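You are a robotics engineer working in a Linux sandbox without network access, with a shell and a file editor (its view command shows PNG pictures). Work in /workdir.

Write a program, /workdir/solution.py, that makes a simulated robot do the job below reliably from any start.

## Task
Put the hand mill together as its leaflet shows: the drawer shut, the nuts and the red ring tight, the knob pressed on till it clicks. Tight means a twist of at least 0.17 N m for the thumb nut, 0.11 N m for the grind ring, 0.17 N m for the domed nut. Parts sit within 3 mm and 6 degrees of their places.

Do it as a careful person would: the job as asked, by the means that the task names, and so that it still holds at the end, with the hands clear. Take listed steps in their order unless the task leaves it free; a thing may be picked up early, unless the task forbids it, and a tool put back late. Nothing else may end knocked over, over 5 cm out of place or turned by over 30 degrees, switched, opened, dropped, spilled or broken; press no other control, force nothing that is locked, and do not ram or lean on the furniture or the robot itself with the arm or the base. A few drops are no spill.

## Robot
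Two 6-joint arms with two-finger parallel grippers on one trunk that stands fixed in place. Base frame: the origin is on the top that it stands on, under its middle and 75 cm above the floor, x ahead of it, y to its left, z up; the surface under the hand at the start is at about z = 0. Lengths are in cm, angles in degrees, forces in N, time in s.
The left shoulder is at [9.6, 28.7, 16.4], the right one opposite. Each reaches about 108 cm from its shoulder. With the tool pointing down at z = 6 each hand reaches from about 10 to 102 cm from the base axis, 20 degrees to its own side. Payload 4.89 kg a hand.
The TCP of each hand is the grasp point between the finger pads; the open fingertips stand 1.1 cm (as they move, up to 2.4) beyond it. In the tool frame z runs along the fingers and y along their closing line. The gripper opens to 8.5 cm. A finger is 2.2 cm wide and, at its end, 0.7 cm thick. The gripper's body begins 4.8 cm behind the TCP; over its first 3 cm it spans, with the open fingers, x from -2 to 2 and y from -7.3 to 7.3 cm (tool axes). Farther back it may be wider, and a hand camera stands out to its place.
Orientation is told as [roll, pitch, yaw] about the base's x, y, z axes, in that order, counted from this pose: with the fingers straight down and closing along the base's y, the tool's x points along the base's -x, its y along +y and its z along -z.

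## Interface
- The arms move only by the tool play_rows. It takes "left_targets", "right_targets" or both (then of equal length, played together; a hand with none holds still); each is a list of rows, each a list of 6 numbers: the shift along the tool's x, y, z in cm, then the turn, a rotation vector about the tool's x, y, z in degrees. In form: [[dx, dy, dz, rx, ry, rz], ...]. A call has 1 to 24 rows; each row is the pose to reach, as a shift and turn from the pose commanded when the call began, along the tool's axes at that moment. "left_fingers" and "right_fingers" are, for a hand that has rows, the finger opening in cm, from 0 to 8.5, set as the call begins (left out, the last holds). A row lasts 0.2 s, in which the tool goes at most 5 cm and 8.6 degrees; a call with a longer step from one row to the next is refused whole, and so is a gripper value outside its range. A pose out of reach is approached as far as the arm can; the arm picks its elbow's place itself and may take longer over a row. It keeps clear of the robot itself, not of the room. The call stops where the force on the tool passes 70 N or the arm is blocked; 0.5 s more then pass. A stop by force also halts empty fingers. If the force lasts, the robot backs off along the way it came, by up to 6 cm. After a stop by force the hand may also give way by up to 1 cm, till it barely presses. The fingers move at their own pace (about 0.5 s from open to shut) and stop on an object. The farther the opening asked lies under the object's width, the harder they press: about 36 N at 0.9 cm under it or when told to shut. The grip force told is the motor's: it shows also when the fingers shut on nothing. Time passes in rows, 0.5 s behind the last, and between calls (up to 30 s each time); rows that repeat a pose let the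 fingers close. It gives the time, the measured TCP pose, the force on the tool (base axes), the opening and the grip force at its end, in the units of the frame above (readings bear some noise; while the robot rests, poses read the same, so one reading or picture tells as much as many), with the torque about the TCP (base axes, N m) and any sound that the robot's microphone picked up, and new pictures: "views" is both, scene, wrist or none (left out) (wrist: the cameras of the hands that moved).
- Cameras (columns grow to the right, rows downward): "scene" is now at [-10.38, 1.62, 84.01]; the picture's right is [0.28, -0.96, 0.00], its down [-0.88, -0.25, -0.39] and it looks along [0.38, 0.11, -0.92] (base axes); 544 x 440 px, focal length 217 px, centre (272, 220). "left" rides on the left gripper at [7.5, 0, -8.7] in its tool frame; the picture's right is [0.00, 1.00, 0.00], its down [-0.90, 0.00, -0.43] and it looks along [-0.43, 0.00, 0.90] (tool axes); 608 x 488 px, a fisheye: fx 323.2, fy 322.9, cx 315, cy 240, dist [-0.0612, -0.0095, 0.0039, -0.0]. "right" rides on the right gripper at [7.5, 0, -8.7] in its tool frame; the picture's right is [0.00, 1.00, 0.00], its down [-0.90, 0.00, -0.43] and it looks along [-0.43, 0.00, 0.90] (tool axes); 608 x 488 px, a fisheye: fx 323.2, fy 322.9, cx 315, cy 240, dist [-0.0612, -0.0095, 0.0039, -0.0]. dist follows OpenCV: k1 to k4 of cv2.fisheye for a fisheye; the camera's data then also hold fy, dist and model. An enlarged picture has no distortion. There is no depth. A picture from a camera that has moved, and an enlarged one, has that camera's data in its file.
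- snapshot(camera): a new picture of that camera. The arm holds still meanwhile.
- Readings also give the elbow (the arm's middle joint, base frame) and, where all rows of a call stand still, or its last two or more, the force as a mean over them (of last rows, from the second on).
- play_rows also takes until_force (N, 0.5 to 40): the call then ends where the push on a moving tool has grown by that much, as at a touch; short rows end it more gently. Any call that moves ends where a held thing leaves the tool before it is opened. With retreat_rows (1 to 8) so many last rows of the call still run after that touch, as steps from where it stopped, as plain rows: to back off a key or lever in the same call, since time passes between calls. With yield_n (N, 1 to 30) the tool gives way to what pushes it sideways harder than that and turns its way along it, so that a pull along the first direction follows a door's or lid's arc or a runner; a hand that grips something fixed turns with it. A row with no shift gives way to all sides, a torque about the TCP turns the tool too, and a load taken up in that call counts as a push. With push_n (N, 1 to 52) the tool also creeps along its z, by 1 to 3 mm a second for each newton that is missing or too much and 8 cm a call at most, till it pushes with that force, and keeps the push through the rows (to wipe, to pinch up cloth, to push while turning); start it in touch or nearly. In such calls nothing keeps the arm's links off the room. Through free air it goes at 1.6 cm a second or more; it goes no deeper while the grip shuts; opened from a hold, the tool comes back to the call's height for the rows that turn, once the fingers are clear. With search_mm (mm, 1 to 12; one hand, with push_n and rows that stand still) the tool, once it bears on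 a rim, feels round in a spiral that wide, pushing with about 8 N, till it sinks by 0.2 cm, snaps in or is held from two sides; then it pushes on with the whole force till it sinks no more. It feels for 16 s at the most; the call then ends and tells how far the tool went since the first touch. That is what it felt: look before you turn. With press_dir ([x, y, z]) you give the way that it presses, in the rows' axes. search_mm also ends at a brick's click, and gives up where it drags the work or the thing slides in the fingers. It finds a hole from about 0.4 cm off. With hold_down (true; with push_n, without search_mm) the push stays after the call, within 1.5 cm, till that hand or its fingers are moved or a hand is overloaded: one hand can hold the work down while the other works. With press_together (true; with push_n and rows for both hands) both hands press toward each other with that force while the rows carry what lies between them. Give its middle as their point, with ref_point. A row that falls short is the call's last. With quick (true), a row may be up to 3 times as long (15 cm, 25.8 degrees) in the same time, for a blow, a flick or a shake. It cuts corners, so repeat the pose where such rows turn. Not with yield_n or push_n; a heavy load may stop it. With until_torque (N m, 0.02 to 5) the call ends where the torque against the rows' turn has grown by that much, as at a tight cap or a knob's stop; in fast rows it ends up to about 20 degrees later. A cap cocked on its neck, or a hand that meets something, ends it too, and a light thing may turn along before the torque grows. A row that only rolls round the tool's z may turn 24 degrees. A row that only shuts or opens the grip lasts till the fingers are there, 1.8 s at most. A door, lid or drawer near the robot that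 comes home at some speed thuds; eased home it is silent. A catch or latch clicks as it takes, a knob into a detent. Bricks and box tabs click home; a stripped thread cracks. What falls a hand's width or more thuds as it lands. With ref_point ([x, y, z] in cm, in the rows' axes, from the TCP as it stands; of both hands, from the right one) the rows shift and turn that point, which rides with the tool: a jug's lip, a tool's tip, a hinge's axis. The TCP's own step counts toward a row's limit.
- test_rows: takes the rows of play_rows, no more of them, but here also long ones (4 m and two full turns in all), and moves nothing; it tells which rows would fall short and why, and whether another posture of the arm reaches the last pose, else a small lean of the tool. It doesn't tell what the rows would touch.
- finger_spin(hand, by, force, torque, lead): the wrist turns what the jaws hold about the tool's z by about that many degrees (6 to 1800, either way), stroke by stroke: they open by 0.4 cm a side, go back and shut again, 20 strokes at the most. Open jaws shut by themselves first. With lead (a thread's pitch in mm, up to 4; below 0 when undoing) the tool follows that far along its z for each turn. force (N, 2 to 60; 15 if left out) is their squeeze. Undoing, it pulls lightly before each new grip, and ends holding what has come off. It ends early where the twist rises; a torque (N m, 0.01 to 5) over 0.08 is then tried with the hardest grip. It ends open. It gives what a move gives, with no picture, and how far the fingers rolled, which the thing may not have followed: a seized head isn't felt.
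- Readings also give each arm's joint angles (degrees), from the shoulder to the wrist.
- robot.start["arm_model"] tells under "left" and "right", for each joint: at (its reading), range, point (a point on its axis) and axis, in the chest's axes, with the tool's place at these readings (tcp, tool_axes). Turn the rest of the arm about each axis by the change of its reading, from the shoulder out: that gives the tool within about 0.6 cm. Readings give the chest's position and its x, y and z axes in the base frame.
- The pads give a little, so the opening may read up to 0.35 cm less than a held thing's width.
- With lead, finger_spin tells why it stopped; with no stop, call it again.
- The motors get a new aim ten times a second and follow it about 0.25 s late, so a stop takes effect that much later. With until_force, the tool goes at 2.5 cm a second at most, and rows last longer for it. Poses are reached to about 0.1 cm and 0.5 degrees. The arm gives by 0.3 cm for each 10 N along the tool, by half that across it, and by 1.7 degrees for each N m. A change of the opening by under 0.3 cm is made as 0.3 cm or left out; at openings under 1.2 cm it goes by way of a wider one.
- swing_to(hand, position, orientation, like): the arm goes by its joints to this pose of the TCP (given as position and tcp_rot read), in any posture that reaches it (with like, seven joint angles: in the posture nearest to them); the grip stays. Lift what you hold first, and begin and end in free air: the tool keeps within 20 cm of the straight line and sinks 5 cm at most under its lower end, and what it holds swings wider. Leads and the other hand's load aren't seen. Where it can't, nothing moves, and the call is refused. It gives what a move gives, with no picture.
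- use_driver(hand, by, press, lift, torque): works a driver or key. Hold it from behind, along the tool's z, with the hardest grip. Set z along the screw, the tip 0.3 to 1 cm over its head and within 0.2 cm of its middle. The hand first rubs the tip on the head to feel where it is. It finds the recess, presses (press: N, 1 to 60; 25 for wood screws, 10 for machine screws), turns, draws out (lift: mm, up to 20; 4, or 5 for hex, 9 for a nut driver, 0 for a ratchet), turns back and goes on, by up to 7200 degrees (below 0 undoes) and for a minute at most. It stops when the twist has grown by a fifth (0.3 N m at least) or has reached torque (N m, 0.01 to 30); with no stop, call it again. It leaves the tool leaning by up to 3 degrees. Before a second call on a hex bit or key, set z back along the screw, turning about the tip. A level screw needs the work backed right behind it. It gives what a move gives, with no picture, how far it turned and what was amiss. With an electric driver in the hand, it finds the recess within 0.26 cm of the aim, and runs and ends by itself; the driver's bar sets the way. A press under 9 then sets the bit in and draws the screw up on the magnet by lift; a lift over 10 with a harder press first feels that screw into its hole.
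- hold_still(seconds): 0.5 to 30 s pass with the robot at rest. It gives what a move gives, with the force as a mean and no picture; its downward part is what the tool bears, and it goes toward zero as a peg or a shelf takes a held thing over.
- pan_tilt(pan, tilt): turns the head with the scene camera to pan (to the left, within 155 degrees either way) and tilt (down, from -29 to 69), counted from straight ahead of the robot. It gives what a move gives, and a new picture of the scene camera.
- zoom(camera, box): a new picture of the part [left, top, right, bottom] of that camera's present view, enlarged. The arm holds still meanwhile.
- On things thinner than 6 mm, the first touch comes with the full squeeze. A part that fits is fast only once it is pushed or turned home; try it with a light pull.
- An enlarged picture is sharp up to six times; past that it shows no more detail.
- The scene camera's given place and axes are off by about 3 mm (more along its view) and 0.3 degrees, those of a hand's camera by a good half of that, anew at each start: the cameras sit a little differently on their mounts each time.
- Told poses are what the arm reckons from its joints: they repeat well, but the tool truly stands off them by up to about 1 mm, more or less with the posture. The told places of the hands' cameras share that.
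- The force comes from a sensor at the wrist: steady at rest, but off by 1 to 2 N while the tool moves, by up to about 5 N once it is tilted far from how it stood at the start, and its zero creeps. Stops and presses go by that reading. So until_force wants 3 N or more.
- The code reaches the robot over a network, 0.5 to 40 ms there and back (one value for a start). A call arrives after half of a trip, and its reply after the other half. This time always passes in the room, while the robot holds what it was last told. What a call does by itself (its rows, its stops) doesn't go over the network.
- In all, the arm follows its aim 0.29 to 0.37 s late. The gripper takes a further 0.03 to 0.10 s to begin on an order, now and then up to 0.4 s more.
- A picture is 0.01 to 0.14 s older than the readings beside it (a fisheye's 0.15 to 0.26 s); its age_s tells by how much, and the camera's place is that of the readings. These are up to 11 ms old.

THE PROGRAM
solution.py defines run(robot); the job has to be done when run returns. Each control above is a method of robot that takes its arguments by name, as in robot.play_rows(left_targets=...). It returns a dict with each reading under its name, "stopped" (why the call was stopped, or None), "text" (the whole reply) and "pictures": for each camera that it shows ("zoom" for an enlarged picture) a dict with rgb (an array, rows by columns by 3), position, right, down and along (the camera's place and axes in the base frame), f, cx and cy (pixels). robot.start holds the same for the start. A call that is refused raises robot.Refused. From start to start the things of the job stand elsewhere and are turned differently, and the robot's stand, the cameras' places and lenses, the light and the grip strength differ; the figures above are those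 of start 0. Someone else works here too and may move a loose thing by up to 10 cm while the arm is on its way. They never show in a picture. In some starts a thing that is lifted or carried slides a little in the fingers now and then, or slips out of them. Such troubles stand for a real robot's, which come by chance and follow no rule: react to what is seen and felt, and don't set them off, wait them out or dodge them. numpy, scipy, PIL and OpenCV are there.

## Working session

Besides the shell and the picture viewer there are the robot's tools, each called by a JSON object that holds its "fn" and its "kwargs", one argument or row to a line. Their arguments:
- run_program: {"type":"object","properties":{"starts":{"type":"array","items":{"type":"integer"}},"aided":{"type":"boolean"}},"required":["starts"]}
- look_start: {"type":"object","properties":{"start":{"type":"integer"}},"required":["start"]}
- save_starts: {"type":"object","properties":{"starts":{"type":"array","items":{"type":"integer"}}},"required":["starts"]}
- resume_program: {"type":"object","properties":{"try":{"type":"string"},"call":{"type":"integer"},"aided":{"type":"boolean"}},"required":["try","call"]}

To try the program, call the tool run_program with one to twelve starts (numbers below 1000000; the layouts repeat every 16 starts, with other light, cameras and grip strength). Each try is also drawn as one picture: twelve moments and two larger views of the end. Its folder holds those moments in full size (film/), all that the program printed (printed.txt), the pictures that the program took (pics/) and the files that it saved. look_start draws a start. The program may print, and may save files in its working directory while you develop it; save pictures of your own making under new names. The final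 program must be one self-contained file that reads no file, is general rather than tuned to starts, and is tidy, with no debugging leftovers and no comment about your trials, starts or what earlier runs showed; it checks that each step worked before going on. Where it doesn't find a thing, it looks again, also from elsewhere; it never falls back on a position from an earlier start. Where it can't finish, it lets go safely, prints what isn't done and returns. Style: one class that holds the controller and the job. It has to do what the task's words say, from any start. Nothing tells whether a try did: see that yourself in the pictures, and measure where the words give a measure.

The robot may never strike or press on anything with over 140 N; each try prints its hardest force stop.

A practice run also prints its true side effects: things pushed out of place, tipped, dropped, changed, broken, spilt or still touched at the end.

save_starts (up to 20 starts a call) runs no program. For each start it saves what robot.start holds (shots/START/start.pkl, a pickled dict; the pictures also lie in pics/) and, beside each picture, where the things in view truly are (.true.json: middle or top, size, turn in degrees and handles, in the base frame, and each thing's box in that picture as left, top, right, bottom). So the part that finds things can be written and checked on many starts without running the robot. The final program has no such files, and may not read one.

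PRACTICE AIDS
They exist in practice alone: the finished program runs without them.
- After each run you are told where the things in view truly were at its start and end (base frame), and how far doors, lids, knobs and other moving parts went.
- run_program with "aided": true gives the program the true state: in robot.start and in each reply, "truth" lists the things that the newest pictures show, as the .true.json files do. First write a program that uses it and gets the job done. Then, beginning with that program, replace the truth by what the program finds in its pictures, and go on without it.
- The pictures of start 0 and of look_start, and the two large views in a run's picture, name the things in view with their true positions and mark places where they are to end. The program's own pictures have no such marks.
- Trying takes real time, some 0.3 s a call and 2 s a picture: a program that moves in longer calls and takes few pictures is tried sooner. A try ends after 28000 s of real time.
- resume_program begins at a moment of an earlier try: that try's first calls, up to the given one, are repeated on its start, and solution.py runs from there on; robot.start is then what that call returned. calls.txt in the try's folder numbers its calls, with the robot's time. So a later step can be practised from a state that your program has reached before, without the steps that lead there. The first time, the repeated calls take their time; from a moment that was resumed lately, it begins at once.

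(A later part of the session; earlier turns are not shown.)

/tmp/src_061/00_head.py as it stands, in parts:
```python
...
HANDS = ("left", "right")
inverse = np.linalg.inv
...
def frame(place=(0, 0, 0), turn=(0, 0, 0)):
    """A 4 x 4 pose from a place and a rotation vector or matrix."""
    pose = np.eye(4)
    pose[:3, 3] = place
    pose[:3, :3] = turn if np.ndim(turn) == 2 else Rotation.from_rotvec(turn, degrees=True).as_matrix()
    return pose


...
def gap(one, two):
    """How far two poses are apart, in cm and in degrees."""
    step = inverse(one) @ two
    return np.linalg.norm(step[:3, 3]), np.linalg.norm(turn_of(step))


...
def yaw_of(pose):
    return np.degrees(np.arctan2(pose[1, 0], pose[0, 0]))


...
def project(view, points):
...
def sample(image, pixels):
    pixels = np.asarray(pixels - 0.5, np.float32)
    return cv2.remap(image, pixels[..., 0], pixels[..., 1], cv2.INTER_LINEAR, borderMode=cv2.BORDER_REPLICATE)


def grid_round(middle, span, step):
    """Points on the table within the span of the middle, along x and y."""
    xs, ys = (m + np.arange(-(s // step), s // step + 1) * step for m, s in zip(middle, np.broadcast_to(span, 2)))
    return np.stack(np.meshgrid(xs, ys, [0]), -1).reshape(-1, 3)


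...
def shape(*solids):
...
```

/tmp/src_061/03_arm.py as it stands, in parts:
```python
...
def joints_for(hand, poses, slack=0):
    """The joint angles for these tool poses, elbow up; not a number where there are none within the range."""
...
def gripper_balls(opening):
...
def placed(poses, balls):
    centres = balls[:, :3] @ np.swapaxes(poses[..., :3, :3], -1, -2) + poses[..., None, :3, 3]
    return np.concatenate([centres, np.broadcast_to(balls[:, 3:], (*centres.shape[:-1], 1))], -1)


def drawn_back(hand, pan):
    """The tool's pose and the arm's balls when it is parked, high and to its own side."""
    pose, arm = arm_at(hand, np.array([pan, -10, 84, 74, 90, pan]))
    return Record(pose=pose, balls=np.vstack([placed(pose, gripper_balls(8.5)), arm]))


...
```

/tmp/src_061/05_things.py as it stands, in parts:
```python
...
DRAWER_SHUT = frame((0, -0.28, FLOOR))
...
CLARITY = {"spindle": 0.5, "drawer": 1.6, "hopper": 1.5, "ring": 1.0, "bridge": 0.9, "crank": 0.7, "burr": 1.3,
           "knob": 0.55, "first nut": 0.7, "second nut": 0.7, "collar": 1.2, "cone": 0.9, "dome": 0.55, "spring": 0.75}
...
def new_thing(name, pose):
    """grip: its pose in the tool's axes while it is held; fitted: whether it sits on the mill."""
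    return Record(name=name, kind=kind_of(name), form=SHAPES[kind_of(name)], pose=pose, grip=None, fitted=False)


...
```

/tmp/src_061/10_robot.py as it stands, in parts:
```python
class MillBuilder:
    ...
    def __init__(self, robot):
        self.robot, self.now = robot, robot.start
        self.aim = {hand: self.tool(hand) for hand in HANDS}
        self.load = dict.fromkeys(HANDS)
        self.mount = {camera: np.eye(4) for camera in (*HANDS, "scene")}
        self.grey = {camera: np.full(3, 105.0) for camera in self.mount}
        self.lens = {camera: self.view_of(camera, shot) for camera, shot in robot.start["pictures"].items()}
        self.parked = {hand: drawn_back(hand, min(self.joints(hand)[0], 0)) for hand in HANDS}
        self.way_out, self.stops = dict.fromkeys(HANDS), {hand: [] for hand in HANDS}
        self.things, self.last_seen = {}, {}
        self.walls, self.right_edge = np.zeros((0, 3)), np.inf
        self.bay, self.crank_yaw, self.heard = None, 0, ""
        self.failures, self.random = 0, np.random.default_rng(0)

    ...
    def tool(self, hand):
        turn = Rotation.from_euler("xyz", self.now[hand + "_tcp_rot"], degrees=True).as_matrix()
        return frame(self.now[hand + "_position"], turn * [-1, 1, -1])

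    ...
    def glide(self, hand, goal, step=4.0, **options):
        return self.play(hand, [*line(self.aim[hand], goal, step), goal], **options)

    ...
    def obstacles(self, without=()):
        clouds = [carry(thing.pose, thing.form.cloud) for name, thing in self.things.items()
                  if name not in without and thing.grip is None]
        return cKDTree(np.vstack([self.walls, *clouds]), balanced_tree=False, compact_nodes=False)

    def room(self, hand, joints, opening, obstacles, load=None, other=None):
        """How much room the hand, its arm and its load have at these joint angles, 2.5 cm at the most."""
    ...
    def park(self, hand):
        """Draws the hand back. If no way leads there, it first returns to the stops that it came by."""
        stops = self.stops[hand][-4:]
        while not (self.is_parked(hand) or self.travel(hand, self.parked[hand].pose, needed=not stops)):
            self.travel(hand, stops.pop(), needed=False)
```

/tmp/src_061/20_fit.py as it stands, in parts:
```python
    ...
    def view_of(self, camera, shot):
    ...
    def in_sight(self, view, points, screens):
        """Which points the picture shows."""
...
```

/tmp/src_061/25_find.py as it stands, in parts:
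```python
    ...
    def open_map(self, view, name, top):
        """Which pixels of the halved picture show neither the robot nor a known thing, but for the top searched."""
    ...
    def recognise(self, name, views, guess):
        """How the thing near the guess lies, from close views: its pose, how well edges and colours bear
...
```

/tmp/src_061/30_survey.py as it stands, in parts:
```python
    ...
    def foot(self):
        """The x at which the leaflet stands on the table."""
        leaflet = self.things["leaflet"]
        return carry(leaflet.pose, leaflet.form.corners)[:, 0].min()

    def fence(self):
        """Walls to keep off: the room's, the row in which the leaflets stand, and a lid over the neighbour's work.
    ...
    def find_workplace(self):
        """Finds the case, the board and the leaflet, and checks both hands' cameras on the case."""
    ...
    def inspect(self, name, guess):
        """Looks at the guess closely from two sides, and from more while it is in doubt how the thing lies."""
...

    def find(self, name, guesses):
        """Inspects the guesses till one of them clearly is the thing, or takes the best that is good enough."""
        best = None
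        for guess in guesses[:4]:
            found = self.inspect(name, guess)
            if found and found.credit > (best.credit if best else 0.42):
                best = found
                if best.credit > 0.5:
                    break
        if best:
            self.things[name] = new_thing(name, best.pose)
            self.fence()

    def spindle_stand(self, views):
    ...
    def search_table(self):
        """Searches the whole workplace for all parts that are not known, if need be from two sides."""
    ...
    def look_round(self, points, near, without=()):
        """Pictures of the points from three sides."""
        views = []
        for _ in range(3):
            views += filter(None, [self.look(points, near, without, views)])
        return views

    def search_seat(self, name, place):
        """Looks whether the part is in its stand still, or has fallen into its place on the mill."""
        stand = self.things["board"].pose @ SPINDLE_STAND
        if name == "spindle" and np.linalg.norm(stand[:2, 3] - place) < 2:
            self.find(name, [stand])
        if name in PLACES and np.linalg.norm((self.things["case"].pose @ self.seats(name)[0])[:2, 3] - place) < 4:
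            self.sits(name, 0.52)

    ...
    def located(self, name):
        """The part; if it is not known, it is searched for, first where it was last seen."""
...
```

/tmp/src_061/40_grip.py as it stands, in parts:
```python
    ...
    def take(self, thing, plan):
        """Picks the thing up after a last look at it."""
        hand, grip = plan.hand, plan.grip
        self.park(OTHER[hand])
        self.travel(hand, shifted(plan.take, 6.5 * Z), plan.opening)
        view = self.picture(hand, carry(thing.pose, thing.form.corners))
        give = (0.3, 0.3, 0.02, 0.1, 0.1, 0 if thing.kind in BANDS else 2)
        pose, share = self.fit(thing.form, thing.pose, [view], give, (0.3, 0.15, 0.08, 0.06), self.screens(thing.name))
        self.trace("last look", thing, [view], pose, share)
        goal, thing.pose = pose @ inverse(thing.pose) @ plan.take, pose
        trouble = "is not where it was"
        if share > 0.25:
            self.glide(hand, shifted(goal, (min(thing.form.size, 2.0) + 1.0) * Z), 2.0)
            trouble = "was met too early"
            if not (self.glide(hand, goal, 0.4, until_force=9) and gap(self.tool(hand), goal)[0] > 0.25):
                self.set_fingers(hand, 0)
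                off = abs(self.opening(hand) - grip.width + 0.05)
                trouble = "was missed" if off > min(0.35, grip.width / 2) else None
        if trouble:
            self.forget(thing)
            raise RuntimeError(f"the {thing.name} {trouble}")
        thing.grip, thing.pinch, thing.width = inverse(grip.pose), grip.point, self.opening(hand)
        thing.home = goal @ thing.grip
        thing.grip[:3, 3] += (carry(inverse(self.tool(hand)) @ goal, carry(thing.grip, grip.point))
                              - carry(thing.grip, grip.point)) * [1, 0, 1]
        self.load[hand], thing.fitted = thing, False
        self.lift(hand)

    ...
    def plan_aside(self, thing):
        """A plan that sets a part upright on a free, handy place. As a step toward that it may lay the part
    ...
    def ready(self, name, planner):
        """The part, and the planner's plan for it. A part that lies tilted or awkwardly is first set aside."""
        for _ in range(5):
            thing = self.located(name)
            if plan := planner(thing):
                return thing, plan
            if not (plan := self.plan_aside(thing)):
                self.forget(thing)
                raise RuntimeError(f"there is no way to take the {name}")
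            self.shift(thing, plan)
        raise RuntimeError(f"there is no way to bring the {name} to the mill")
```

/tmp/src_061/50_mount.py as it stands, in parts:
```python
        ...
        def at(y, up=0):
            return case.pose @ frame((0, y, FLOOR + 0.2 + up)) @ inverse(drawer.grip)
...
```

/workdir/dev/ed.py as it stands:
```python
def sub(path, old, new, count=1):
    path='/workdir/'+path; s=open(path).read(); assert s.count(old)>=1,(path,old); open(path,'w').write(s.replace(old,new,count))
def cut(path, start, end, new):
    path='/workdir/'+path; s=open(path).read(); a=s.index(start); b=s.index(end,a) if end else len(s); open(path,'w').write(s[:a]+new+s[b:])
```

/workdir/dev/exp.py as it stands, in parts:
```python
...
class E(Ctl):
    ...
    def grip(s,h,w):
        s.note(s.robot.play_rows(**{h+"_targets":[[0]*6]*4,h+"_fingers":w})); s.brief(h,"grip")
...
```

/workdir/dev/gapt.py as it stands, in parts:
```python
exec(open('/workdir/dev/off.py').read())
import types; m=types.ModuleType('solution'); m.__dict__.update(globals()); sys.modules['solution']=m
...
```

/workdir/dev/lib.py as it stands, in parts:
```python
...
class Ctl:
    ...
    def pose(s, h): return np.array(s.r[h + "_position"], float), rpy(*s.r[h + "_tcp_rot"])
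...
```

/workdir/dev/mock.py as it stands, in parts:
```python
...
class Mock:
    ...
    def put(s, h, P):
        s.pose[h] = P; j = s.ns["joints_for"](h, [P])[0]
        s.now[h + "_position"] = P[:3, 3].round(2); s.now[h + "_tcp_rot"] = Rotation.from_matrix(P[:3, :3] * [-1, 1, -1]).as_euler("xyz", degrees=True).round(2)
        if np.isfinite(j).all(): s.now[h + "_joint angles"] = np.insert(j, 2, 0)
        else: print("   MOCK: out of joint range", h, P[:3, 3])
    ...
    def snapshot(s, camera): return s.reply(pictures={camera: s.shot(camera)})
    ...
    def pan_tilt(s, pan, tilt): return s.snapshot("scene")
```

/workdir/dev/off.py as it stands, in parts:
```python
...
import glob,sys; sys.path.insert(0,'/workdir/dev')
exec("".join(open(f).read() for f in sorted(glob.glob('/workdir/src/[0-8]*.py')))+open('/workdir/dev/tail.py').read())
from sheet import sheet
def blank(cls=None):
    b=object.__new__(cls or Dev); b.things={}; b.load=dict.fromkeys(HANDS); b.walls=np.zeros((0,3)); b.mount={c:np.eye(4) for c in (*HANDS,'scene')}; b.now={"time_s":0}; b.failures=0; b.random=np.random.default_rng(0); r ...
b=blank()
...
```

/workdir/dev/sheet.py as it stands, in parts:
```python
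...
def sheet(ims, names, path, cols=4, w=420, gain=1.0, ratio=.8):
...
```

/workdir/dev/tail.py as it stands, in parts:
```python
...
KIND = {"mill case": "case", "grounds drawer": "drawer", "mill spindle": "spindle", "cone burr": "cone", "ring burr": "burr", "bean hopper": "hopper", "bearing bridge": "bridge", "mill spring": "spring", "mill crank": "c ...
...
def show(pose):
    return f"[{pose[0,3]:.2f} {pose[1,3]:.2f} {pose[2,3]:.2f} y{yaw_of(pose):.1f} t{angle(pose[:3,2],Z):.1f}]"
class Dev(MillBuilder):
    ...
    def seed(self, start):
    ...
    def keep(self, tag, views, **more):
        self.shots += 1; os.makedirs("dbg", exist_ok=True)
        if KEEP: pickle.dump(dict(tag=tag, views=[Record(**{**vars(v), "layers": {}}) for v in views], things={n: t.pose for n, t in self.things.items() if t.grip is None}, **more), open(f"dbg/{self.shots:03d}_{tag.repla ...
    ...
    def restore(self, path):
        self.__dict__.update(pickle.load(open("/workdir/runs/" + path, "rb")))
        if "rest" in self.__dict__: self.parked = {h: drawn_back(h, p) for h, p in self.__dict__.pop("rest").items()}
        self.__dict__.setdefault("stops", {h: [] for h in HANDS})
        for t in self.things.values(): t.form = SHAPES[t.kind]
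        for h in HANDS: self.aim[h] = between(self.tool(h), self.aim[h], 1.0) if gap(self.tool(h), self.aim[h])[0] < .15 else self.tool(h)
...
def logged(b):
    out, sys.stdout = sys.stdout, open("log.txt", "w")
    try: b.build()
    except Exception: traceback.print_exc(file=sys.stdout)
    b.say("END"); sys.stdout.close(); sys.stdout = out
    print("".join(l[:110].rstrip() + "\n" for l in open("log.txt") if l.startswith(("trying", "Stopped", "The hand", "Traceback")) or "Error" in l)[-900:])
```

View /workdir/pics/a.png

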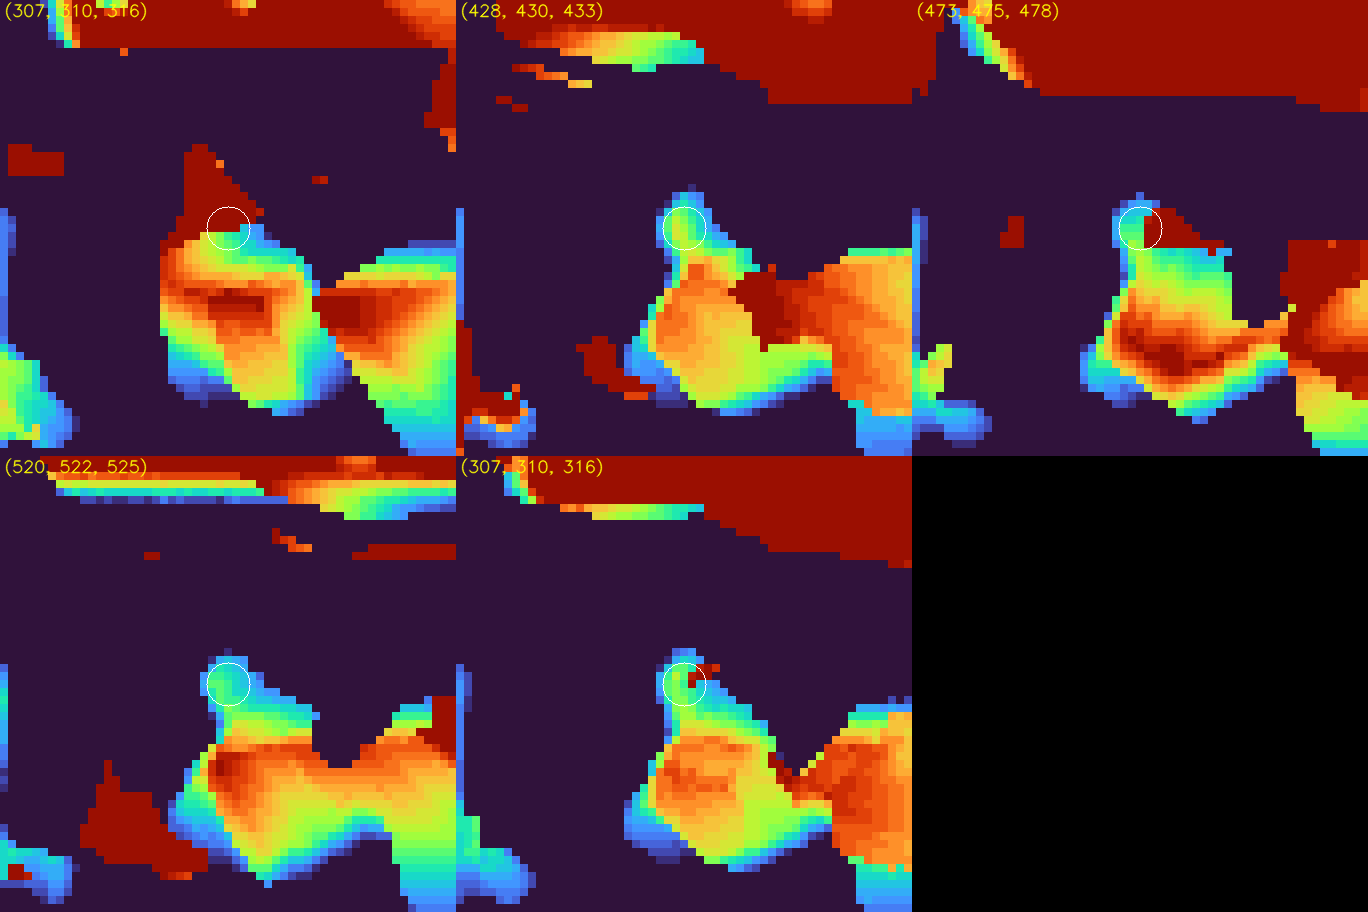

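```bash
cd /workdir; python - <<'E'
import sys; sys.path.insert(0,'dev')
from ed import *
sub('src/10_robot.py','self.walls, self.right_edge = np.zeros((0, 3)), np.inf','self.walls, self.clutter, self.right_edge = np.zeros((0, 3)), np.zeros((0, 3)), np.inf')
sub('src/10_robot.py','np.vstack([self.walls, *clouds])','np.vstack([self.walls, self.clutter, *clouds])')
sub('src/30_survey.py','''    def search_seat(self, name, place):''','''    def carve(self, places, views):
        """Points of the unknown things on these places: columns, as high as every view has edges all round them."""
        space = places[:, None] + np.outer(np.arange(0.7, 12, 0.7), Z)
        filled, looks = np.ones(space.shape[:2], bool), 0
        for view in views:
            grey = np.log(view.rgb.mean(-1, dtype=np.float32) + 8)
            edges = np.abs(cv2.GaussianBlur(grey, (0, 0), 1.2) - cv2.GaussianBlur(grey, (0, 0), 2.3))
            edges = (edges > 6 * np.median(edges)) * cv2.resize(self.open_map(view, None, None), grey.shape[::-1])
            scale = view.f[0] / np.linalg.norm(view.pose[:3, 3] - places.mean(0))
            near = cv2.distanceTransform(1 - edges, cv2.DIST_L2, 3) < 2.8 * scale
            depth = cv2.distanceTransform(near.astype(np.uint8), cv2.DIST_L2, 3) / scale
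            seen = self.in_sight(view, space.reshape(-1, 3), []).reshape(filled.shape)
            filled, looks = filled & (~seen | (sample(depth, project(view, space)) > 2.3)), looks + seen
        return space[np.logical_and.accumulate(filled & (looks > 1), 1)]

    def survey_neighbour(self, thing):
        """If the part has strayed to the neighbour's work, looks what stands there."""
        edge = self.things["board"].pose[1, 3] - 17
        if thing.pose[1, 3] < edge:
            places = grid_round((self.foot() - 18, edge - 9), (16, 10), 0.7)
            self.clutter = self.carve(places, self.look_round(places[::23] + 3 * Z, 36))
            self.keep("clutter", [], clutter=self.clutter)

    def search_seat(self, name, place):''')
sub('src/40_grip.py','''            thing = self.located(name)
            if plan := planner(thing):''','''            thing = self.located(name)
            self.survey_neighbour(thing)
            if plan := planner(thing):''')
sub('src/40_grip.py','''(min(thing.form.size, 2.0) + 1.0) * Z), 2.0)
            trouble = "was met too early"
            if not (self.glide(hand, goal, 0.4, until_force=9) and gap(self.tool(hand), goal)[0] > 0.25):''','''(min(thing.form.size, 2.0) + 1.0) * Z), 0.5, until_force=9)
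            trouble = "was met too early"
            if not (self.glide(hand, goal, 0.4, until_force=9) and gap(self.tool(hand), goal)[0] > 0.25):''')
sub('dev/off.py','b.walls=np.zeros((0,3));','b.walls=np.zeros((0,3)); b.clutter=np.zeros((0,3));')
sub('dev/tail.py','self.__dict__.setdefault("stops"','self.__dict__.setdefault("clutter", np.zeros((0, 3))); self.__dict__.setdefault("stops"')
E
cat > /tmp/h3.py <<'E'
exec(open('/workdir/dev/off.py').read())
from mock import Mock
m=Mock(globals(),8); b=Dev(m); b.seed(8); b.keep=lambda *a,**k:None
for s in range(16):
    T=json.load(open(f'/workdir/dev/truth/{s}.json')); by=[t for t in T if t['name']=='mill parts board'][0]['centre'][1]
    print(s,round(min(t['centre'][1] for t in T if t['name'] in KIND)-by,1),end='; ')
def load(run,n):
    f=glob.glob(f'/workdir/runs/{run}/pics/{n:03d}_*.png')[0]; s=json.load(open(f[:-4]+'.json')); s['rgb']=cv2.imread(f)[:,:,::-1].copy()
    v=b.view_of('right',s); B=placed(v.tool,gripper_balls(8.5)); v.balls=B[np.linalg.norm(B[:,:3]-v.pose[:3,3],axis=1)>B[:,3]+2.2]; return v
del b.things['cone']
f=b.recognise('cone',[load('061_start2008',n) for n in (320,322)],frame((42.7,-39.5,0))); print(show(f.pose),f.credit)
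b.things['cone']=cone=new_thing('cone',f.pose); b.bay=b.things['case'].pose; b.fence()
edge=b.things['board'].pose[1,3]-17; places=grid_round((b.foot()-18,edge-9),(16,10),0.7)
ims=[];C=[]
sets=[(307,310,316),(428,430,433),(473,475,478),(520,522,525)]
for S in sets:
    t=time.time(); occ=b.carve(places,[load('061_start2008',n) for n in S]); C.append(occ)
    H=np.zeros((60,60)); np.maximum.at(H,(np.round((56.7-occ[:,0])/.7+.01).astype(int),np.round((-22-occ[:,1])/.7+.01).astype(int)),occ[:,2])
    im=cv2.applyColorMap((H/13*255).astype(np.uint8),cv2.COLORMAP_TURBO)[:,:,::-1]; im=cv2.resize(im,(480,480),interpolation=cv2.INTER_NEAREST).copy(); cv2.circle(im,(204,164),15,(255,255,255),1); ims.append(im)
    print(len(occ),time.time()-t)
sheet(ims,[str(s[:3]) for s in sets],'/workdir/pics/a.png',cols=4,w=370,ratio=1)
for occ in [np.zeros((0,3))]+C:
    b.clutter=occ; p=b.plan_aside(cone)
    if not p: print(None); continue
    print(p.hand,p.grip.lean,round(p.grip.cost,2),p.grip.width,show(p.take),p.take[:3,2],show(p.put@inverse(p.grip.pose)),[b.room(p.hand,joints_for(p.hand,[p.take]),p.opening,cKDTree(o)).round(2)[0] for o in C])
E
python /tmp/h3.py
```

```text
0 -14.6; 1 -21.6; 2 -18.2; 3 -12.0; 4 -15.3; 5 -17.8; 6 -14.6; 7 -13.8; 8 -14.3; 9 -13.3; 10 -8.4; 11 -18.0; 12 -12.7; 13 -15.2; 14 -14.3; 15 -10.1; [43.25 -40.47 1.56 y-156.9 t96.2] 0.15656410058850684
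1599 0.6763515472412109
2356 0.5879671573638916
2202 0.7612171173095703
2019 0.614220380783081
right -60 1.1 2.75 [43.02 -38.65 3.26 y-57.8 t141.0] [ 0.02 -0.63 -0.78] [48.40 -12.10 0.47 y-40.0 t20.0] [np.float64(-0.56), np.float64(-0.52), np.float64(-0.52), np.float64(-0.52)]
right -90 1.52 2.75 [44.30 -39.88 3.63 y-66.9 t149.4] [-0.42 -0.28 -0.86] [48.00 -28.94 1.37 y45.0 t90.0] [np.float64(0.18), np.float64(-0.31), np.float64(-0.22), np.float64(0.26)]
right -45 3.85 1.8 [44.17 -38.93 2.90 y-163.1 t134.7] [-0.62 -0.35 -0.7 ] [19.08 -11.07 1.38 y-60.0 t96.2] [np.float64(0.37), np.float64(0.37), np.float64(0.37), np.float64(0.37)]
right -45 3.85 1.8 [44.17 -38.93 2.90 y-163.1 t134.7] [-0.62 -0.35 -0.7 ] [19.08 -11.07 1.38 y-60.0 t96.2] [np.float64(0.37), np.float64(0.37), np.float64(0.37), np.float64(0.37)]
right -90 1.52 2.75 [44.30 -39.88 3.63 y-66.9 t149.4] [-0.42 -0.28 -0.86] [48.00 -28.94 1.37 y45.0 t90.0] [np.float64(0.18), np.float64(-0.31), np.float64(-0.22), np.float64(0.26)]
```

View /workdir/pics/a.png

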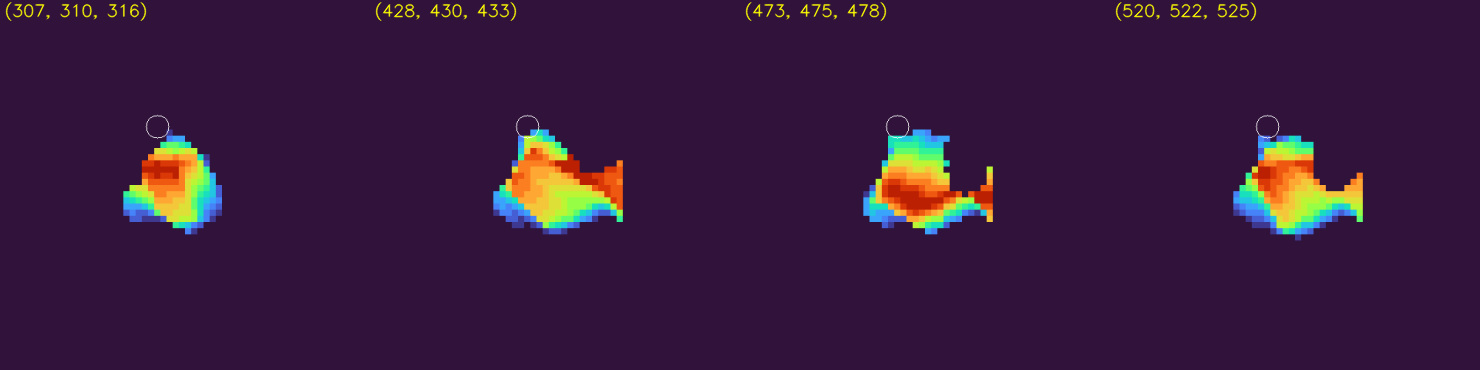

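```bash
cd /workdir; cat > dev/e14.py <<'E'
def run(robot):
    r = robot.pan_tilt(pan=15, tilt=66); pics = dict(r["pictures"])
    for h in HANDS: pics.update(robot.snapshot(camera=h)["pictures"])
    robot.start.update(r); robot.start["pictures"] = pics
    b = Dev(robot); b.parked = {"left": drawn_back("left", -15), "right": drawn_back("right", 0)}
    b.seed(8); b.things["case"].pose = frame((31.5, 12.7, 0), yaw_of(b.things["case"].pose) * Z)
    for n in CLARITY: del b.things[n]
    for h in HANDS: b.park(h)
    b.find_workplace(); c = b.bay = b.things["case"].pose
    for n, p in (("drawer", DRAWER_SHUT), ("spindle", frame((0, 0, 5.4)))):
        b.things[n] = new_thing(n, c @ p); b.things[n].fitted = True
    b.search_table()
    b.first, b.last = 6, 7
    logged(b)
E
dev/build.sh dev/e14.py; sed -n 221,250p src/20_fit.py
```

```text
        if share < 0.42:
            raise RuntimeError("the case is not where it seemed to be")
        self.move_case(pose)
        return views

    def openness(self, pose):
        """Above 0 if the case, taken at this pose, shows its opening where it should: two jambs, and no wall's foot."""
        lines = [(np.linspace((x, -5.41, 2.2), (x, -5.41, 4.2), 20), X) for x in (-4.63, 4.63)]
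        lines.append((np.linspace((-4, -5.41, FLOOR), (4, -5.41, FLOOR), 20), Z))
        view = self.look(carry(pose, np.vstack([points for points, _ in lines])), 24)
        if view is None:
            return 0.0

        def brightness(points):
            return np.log(sample(view.rgb, project(view, carry(pose, points))[None]).mean() + 2)
        steps = [abs(brightness(points + 0.22 * way) - brightness(points - 0.22 * way)) for points, way in lines]
        self.trace("openness " + str(np.array(steps)), self.things["case"], [view], pose, 0)
        return (steps[0] + steps[1]) / 2 - steps[2]

    def fitted(self):
        return [name for name, thing in self.things.items() if thing.fitted]

    def move_case(self, pose):
        """Notes the case's pose, and with it those of the parts on it."""
        change = pose @ inverse(self.things["case"].pose)
        for name in ("case", *self.fitted()):
            self.things[name].pose = change @ self.things[name].pose
```

{"fn": "resume_program", "kwargs": {
  "try": "061_start2008",
  "call": 268,
  "aided": true
}}

```text
start 2008: the program ran to its end; ended at 2002 s after 531 calls; force stops 0; side effects: none; picture: runs/062_start2008/film.png
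truly, at the start (base frame, cm): mill case middle [35.4, 8.8, 6.9], turned 70.0 degrees; grounds drawer middle [19.3, 28.0, 1.9], turned 148.0 degrees; mill spindle middle [40.4, -22.6, 6.8], turned -94.0 degrees; cone burr middle [44.5, -25.8, 1.5], turned -144.0 degrees; ring burr middle [38.7, 29.1, 0.9], turned -43.0 degrees; bean hopper middle [32.3, 38.6, 2.1], turned 91.0 degrees; bearing bridge middle [33.8, 47.9, 0.9], turned 179.0 degrees; mill spring middle [17.6, -4.5, 0.6], turned -144.0 degrees; spring collar middle [47.8, -1.8, 0.4], turned 101.0 degrees; mill crank middle [19.5, 4.2, 1.1], turned 135.0 degrees; thumb nut middle [30.3, -28.6, 0.7], turned -158.0 degrees; thumb nut middle [47.8, 8.8, 0.7], turned 82.0 degrees; grind ring middle [45.6, 24.3, 0.7], turned -3.0 degrees; domed nut middle [30.4, -16.4, 2.3], turned 61.0 degrees; crank knob middle [25.4, -17.9, 1.5], turned 43.0 degrees; hand mill leaflet middle [64.2, 6.8, 13.3], turned -90.0 degrees
truly, at the end (base frame, cm): mill case middle [31.5, 12.7, 6.9], turned 100.0 degrees; grounds drawer middle [32.7, 12.8, 2.9], turned 100.0 degrees; mill spindle middle [31.5, 12.7, 11.8], turned -41.0 degrees; cone burr middle [31.5, 12.7, 7.5], turned 122.0 degrees; ring burr middle [31.5, 12.6, 7.5], turned -3.0 degrees; bean hopper middle [32.3, 38.6, 2.1], turned 91.0 degrees; bearing bridge middle [33.8, 47.9, 0.9], turned 179.0 degrees; mill spring middle [17.6, -4.5, 0.6], turned -144.0 degrees; spring collar middle [47.8, -1.8, 0.4], turned 101.0 degrees; mill crank middle [19.5, 4.2, 1.1], turned 135.0 degrees; thumb nut middle [30.3, -28.6, 0.7], turned -158.0 degrees; thumb nut middle [47.8, 8.8, 0.7], turned 82.0 degrees; grind ring middle [45.6, 24.3, 0.7], turned -3.0 degrees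; domed nut middle [30.4, -16.4, 2.3], turned 61.0 degrees; crank knob middle [25.4, -17.9, 1.5], turned 43.0 degrees
truly, parts that move: pizza box lid flap turns from 90 (shut) to 0 (open) degrees: 0 at the start, 0 to 0 on the way, 0 at the end; pizza box right lid wing turns from 90 (shut) to 0 (open) degrees: 0 at the start, 0 to 0 on the way, 0 at the end
score 1.13 lead 0.73 colour 0.35 | true err [ 0.08  0.06 -0.02] yaw 101 tilt 0
#93 900s/354 candidates cone [33.80 -37.25 -0.00 y-0.0 t0.0] 0.16 [37.11 -42.51 0.00 y0.0 t0.0] 0.16 [29.82 -16.12 1.40 y0.0 t0.0] 0.13 [15.46 54.77 -0.00 y-0.0 t0.0] 0.11
#98 916s/363 judge cone 2 r [33.92 -37.95 1.23 y179.6 t101.1] score 0.44 lead 0.45 colour 0.13 | true err [ 8.78 -2.43  0.34] yaw 21 tilt 90
#102 925s/369 judge cone 2 r [37.31 -43.69 1.42 y96.4 t95.9] score 0.10 lead 0.52 colour 0.16 | true err [4.5  4.09 0.08] yaw 21 tilt 90
#106 934s/376 judge cone 2 r [29.95 -15.54 2.86 y36.8 t95.9] score 0.11 lead 0.08 colour 0.11 | true err [ 12.22 -23.24  -1.37] yaw 21 tilt 90
#112 949s/384 judge cone 2 l [14.34 54.33 0.97 y177.5 t46.4] score 0.06 lead 1.32 colour -0.03 | true err [ 28.33 -94.49  -0.19] yaw 21 tilt 90
#112 949s/384 candidates dome [33.71 -37.34 -0.00 y0.0 t0.0] 0.28 [29.37 -15.85 1.40 y-0.0 t0.0] 0.18 [37.66 49.77 0.00 y0.0 t0.0] 0.15 [34.31 49.75 -0.00 y0.0 t0.0] 0.14
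#117 964s/393 judge dome 2 r [33.82 -37.15 0.00 y-55.2 t0.0] score 0.38 lead 0.06 colour 0.47 | true err [-3.42 20.75  1.45] yaw 61 tilt 0
#122 980s/402 judge dome 2 r [30.39 -16.34 1.40 y-13.7 t0.0] score 0.91 lead 0.38 colour 0.35 | true err [ 0.01 -0.06  0.05] yaw 61 tilt 0
#122 980s/402 candidates spring [17.61 -4.45 -0.00 y-0.0 t0.0] 0.39 [33.57 -37.02 -0.00 y-0.0 t0.0] 0.26 [34.03 46.25 -0.00 y0.0 t0.0] 0.15 [15.98 55.21 0.00 y-0.0 t0.0] 0.14
#127 993s/409 judge spring 2 r [17.71 -4.45 -0.00 y132.1 t0.0] score 1.46 lead 0.52 colour 0.47 | true err [-0.11 -0.05  0.05] yaw -144 tilt 0
#140 1016s/423 candidates cone [42.84 -41.79 0.00 y-0.0 t0.0] 0.21 [54.90 -30.52 -0.00 y0.0 t0.0] 0.10 [29.91 45.00 0.00 y0.0 t0.0] 0.09 [31.64 45.28 -0.00 y0.0 t0.0] 0.08
#145 1029s/431 judge cone 2 r [42.79 -39.71 1.49 y11.3 t118.9] score 0.17 lead 0.59 colour 0.12 | true err [-0.25  0.99  0.34] yaw 21 tilt 90
#149 1040s/438 judge cone 2 r [56.70 -30.74 1.46 y-88.0 t100.7] score 0.41 lead 0.66 colour 0.02 | true err [-13.11  -8.73   0.11] yaw 21 tilt 90
#155 1057s/447 judge cone 2 l [30.63 46.31 1.22 y-1.7 t110.8] score 0.21 lead 0.85 colour -0.01 | true err [ 12.1  -84.97   0.5 ] yaw 21 tilt 90
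#160 1070s/454 judge cone 2 l [32.81 46.14 1.74 y10.6 t112.9] score 0.08 lead 0.84 colour -0.00 | true err [  9.74 -84.82   0.01] yaw 21 tilt 90
trying again: the cone is nowhere to be seen
trying again: the cone is nowhere to be seen
trying again: the cone is nowhere to be seen
The hand mill is put together.
```

```bash
cd /workdir; grep -v "wide\|calibrated" runs/062_start2008/log.txt | cut -c1-200 | awk '/judge cone/ && !/ \[4[0-5]\.[0-9]* -(3[7-9]|4[0-3])/ && !/candidates/ {n++; next} {print}' | head -70
```

```text
#160 1070s/454 STEP 6 put the cone in
#178 1126s/478 candidates cone [37.44 -42.61 0.00 y0.0 t0.0] 0.17 [30.02 48.97 -0.00 y0.0 t0.0] 0.10 [38.09 49.58 -0.00 y0.0 t0.0] 0.10 [35.56 49.59 0.00 y-0.0 t0.0] 0.09
#216 1222s/528 candidates cone [43.53 -42.40 0.00 y0.0 t0.0] 0.11 [55.19 -30.63 -0.00 y0.0 t0.0] 0.08 [55.11 -34.30 -0.00 y-0.0 t0.0] 0.08 [38.90 50.53 0.00 y0.0 t0.0] 0.07
#221 1234s/536 judge cone 2 r [42.50 -43.52 1.78 y-154.2 t120.6] score 0.08 lead 0.18 colour -0.05 | true err [0.54 3.32 0.08] yaw 21 tilt 90
trying again: the cone is nowhere to be seen
#258 1328s/585 candidates cone [36.58 -42.51 -0.00 y0.0 t0.0] 0.10 [15.55 54.78 -0.00 y0.0 t0.0] 0.10 [30.51 49.87 0.00 y-0.0 t0.0] 0.10 [34.75 49.53 -0.00 y-0.0 t0.0] 0.09
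#292 1412s/633 candidates cone [43.63 -42.29 -0.00 y-0.0 t0.0] 0.16 [55.11 -34.29 -0.00 y0.0 t0.0] 0.07 [31.10 45.24 -0.00 y-0.0 t0.0] 0.07 [64.21 -29.95 0.00 y0.0 t0.0] 0.07
#297 1424s/641 judge cone 2 r [42.21 -41.75 1.19 y26.9 t60.0] score 0.05 lead 0.70 colour -0.03 | true err [ 0.13  2.94 -0.24] yaw 21 tilt 90
trying again: the cone is nowhere to be seen
#333 1516s/689 candidates cone [38.41 49.49 -0.00 y-0.0 t0.0] 0.13 [32.98 49.36 -0.00 y0.0 t0.0] 0.13 [34.94 49.10 -0.00 y0.0 t0.0] 0.12 [19.13 59.90 0.00 y-0.0 t0.0] 0.10
#366 1598s/732 candidates cone [18.05 54.68 -0.00 y0.0 t0.0] 0.16 [42.63 -42.32 0.00 y0.0 t0.0] 0.09 [54.71 -31.47 -0.00 y0.0 t0.0] 0.08 [17.59 58.14 0.00 y-0.0 t0.0] 0.07
#376 1626s/747 judge cone 2 r [41.17 -42.53 1.46 y89.6 t59.1] score 0.10 lead 0.36 colour 0.10 | true err [ 0.76  3.04 -0.52] yaw 21 tilt 90
trying again: the cone is nowhere to be seen
#410 1715s/786 candidates cone [42.23 -40.00 0.00 y0.0 t0.0] 0.14 [31.70 45.82 0.00 y0.0 t0.0] 0.09 [19.39 51.90 -0.00 y-0.0 t0.0] 0.09 [29.05 49.43 -0.00 y-0.0 t0.0] 0.08
#415 1729s/793 judge cone 2 r [43.01 -40.31 1.43 y-158.5 t90.0] score 0.80 lead 0.68 colour 0.14 | true err [ 0.02 -0.03 -0.03] yaw 21 tilt 90
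#439 1786s/891 shift cone right -30 [43.54 -39.13 3.03 y-158.5 t150.0] [18.23 -8.50 2.29 y-90.1 t120.0]
#441 1820s/899 last look cone [43.05 -40.30 1.43 y-158.5 t90.0] share 0.76 moved [0.04 0.01 0.  ] [ 0.  0. -0.] | true err [-0.03 -0.04 -0.03] yaw 21 tilt 90
#446 1828s/905 in hand cone [43.02 -40.29 7.96 y21.3 t90.1] share 0.59 moved [ 0.11 -0.   -0.  ] [-0. -0. -0.] | true err [ 0.01 -0.05 -0.16] yaw 21 tilt 90
#449 1836s/914 lowered cone 0.10 [18.18, -8.4, 2.31] [0.3, 60.0, 90.3] F [-1.5, 1.7, -1.1] T [-0.36, -0.12, 0.22] o 1.82 42.6
#456 1849s/922 shift cone right -30 [17.10 -9.91 2.29 y0.2 t119.9] [44.31 3.45 2.65 y-80.0 t170.0]
  NOTE 457 right hand out of reach, approached as far as the arm can: row 17 (row 17: the arm would meet the robot's body; short by 0.6 cm and 2.0 degrees)
#458 1856s/924 last look cone [19.06 -9.92 1.40 y-89.8 t90.1] share 0.77 moved [-0.04 -0.02 -0.  ] [0. 0. 0.] | true err [ 0.04 -0.07  0.01] yaw 90 tilt 90
#463 1864s/928 in hand cone [19.06 -9.88 7.91 y24.0 t90.3] share 0.71 moved [ 0.01  0.01 -0.  ] [ 0.01 -0.    0.  ] | true err [ 0.04 -0.02 -0.01] yaw 90 tilt 90
#467 1875s/935 lowered cone 0.03 [44.34, 3.43, 2.75] [0.1, -9.8, 100.2] F [-0.5, -1.1, -0.1] T [0.16, -0.09, -0.01] o 2.77 42.8
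#475 1890s/944 plan cone right lean 30 cost 1.525 [44.89 3.74 2.80 y144.1 t150.0] [32.18 12.86 9.94 y-170.1 t150.0]
#477 1896s/946 last look cone [44.36 4.14 0.01 y129.1 t0.0] share 0.68 moved [ 0.04 -0.01  0.  ] [-0. -0. -0.] | true err [-0.06 -0.04 -0.01] yaw 76 tilt 0
#482 1904s/949 in hand cone [44.33 4.19 6.55 y-35.8 t0.1] share 0.62 moved [ 0.05 -0.01 -0.02] [-0.   -0.03  0.  ] | true err [-0.03  0.01 -0.05] yaw 76 tilt 0
#484 1907s/952 mill case [31.49 12.72 0.03 y99.9 t0.0] share 0.82 moved [ 0.02 -0.02 -0.01] [ 0.03  0.02 -0.05] | true err [ 0.01 -0.01  0.01] yaw 100 tilt 0
#484 1907s/952 tip spindle [31.48 12.74 5.43 y99.9 t0.1] share 0.79 moved [-0.01  0.02  0.  ] [0.02 0.15 0.  ] | true err [-0.   -0.03 -0.03] yaw -41 tilt 0
#485 1907s/952 in hand cone [43.27 14.80 20.26 y9.7 t0.3] share 0.63 moved [ 0.01 -0.   -0.02] [-0.   -0.04  0.  ] | true err [-0.07 -0.   -0.06] yaw 121 tilt 0
#491 1926s/963 lowered cone -0.47 [32.23, 12.86, 9.41] [-0.1, 30.1, 10.0] F [-1.3, -1.1, -0.9] T [0.11, -0.08, -0.04] o 2.77 43.1
#497 1936s/968 mill case [31.48 12.72 0.04 y100.0 t0.0] share 0.78 moved [-0.01  0.01  0.01] [-0.01  0.01  0.05] | true err [ 0.02 -0.02  0.  ] yaw 100 tilt 0
#497 1936s/968 tip spindle [31.49 12.75 5.44 y100.0 t0.1] share 0.66 moved [ 0.02  0.01 -0.  ] [-0.07 -0.08 -0.  ] | true err [ 0.   -0.06 -0.04] yaw -41 tilt 0
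#497 1936s/968 sits cone [31.55 12.78 6.64 y100.0 t0.4] share 0.65 moved [ 0.07  0.06 -0.5 ] [ 0.32  0.16 -0.  ] | true err [-0.05 -0.07 -0.04] yaw 122 tilt 0
#497 1936s/968 STEP 7 put the burr in
#497 1936s/971 plan burr left lean 30 cost 1.525 [39.30 28.75 3.10 y151.6 t150.0] [32.11 12.83 9.84 y-170.0 t150.0]
#500 1949s/975 last look burr [38.74 29.06 0.00 y16.6 t0.0] share 0.90 moved [-0.    0.    0.01] [-0. -0.  0.] | true err [-0.04  0.04 -0.  ] yaw -43 tilt 0
#505 1958s/980 in hand burr [38.68 29.02 6.57 y-28.3 t0.2] share 0.90 moved [ 0.05 -0.01 -0.06] [-0.  0.  0.] | true err [ 0.02  0.09 -0.07] yaw -42 tilt 0
#507 1960s/982 mill case [31.46 12.60 0.03 y100.0 t0.0] share 0.70 moved [-0.01 -0.12 -0.01] [ 0.01 -0.02  0.06] | true err [0.04 0.1  0.01] yaw 100 tilt 0
#507 1960s/982 tip spindle [31.47 12.63 5.43 y100.0 t0.1] share 0.69 moved [-0.  0.  0.] [ 0.09 -0.    0.  ] | true err [ 0.02  0.07 -0.03] yaw -41 tilt 0
#508 1960s/983 in hand burr [43.34 14.79 20.26 y10.0 t0.1] share 0.93 moved [ 0.01 -0.   -0.02] [0.   0.01 0.  ] | true err [-0.04  0.01 -0.06] yaw -4 tilt 0
#514 1979s/993 lowered burr 0.37 [32.15, 12.75, 10.14] [0.2, 30.0, 10.0] F [0.9, 2.7, 2.6] T [0.11, 0.04, -0.06] o 4.16 42.7
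#516 1981s/995 lowered burr 0.37 [32.15, 12.76, 10.14] [-0.1, 30.0, 9.8] F [0.5, 2.1, 3.2] T [0.19, 0.0, -0.11] o 4.16 43.0
#518 1983s/997 lowered burr 0.37 [32.16, 12.75, 10.14] [-0.1, 30.0, 9.8] F [0.9, 2.1, 3.0] T [0.19, 0.05, -0.11] o 4.16 42.6
#519 1986s/1000 felt [32.17, 12.74, 9.73] [0.1, 30.1, 9.9] F [-0.6, 3.4, 6.5] T [0.23, 0.11, -0.09] o 4.16 43.1
#521 1988s/1003 lowered burr -0.04 [32.16, 12.75, 9.73] [0.0, 30.1, 10.3] F [0.5, 3.0, 2.6] T [0.17, 0.1, -0.1] o 4.16 42.7
#527 1998s/1008 mill case [31.44 12.65 0.01 y100.0 t0.0] share 0.74 moved [-0.02  0.05 -0.01] [-0.    0.02  0.03] | true err [0.06 0.05 0.03] yaw 100 tilt 0
#527 1998s/1008 tip spindle [31.45 12.68 5.41 y100.0 t0.0] share 0.54 moved [ 0. -0.  0.] [-0.   -0.09  0.  ] | true err [ 0.05  0.02 -0.01] yaw -41 tilt 0
#527 1998s/1008 sits burr [31.38 12.59 6.72 y100.0 t0.0] share 0.75 moved [-0.06 -0.06  0.01] [ 0.02 -0.02  0.  ] | true err [ 0.12  0.01 -0.12] yaw -3 tilt 0
The hand mill is put together.
#528 2002s/1010 END
```

```bash
cd /workdir; python - <<'E'
import sys; sys.path.insert(0,'dev')
from ed import *
cut('src/30_survey.py','    def find(self, name, guesses):','        if best:','''    def find(self, name, guesses):
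        """Inspects the guesses till one of them clearly is the thing, or takes the best that is good enough.
        Places where it clearly was not come last."""
        best, empty = None, self.empty.setdefault(name, [])
        for guess in sorted(guesses, key=lambda guess: sum(gap(guess, other)[0] < 1.2 for other in empty))[:4]:
            found = self.inspect(name, guess)
            if not found or found.credit < 0.25:
                empty.append(guess)
            elif found.credit > (best.credit if best else 0.42):
                best = found
                if best.credit > 0.5:
                    break
''')
sub('src/10_robot.py','self.things, self.last_seen = {}, {}','self.things, self.last_seen, self.empty = {}, {}, {}')
sub('dev/tail.py','self.__dict__.setdefault("clutter"','self.__dict__.setdefault("empty", {}); self.__dict__.setdefault("clutter"')
E
grep -n "^def gap" -A5 src/00_head.py; sed -n '/def find(self/,/self.fence()/p' src/30_survey.py
dev/build.sh dev/e8.py
```

```text
59:def gap(one, two):
60-    """How far two poses are apart, in cm and in degrees."""
61-    step = inverse(one) @ two
62-    return np.linalg.norm(step[:3, 3]), np.linalg.norm(turn_of(step))
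63-
64-
    def find(self, name, guesses):
        """Inspects the guesses till one of them clearly is the thing, or takes the best that is good enough.
        Places where it clearly was not come last."""
        best, empty = None, self.empty.setdefault(name, [])
        for guess in sorted(guesses, key=lambda guess: sum(gap(guess, other)[0] < 1.2 for other in empty))[:4]:
            found = self.inspect(name, guess)
            if not found or found.credit < 0.25:
                empty.append(guess)
            elif found.credit > (best.credit if best else 0.42):
                best = found
                if best.credit > 0.5:
                    break
        if best:
            self.things[name] = new_thing(name, best.pose)
            self.fence()
```

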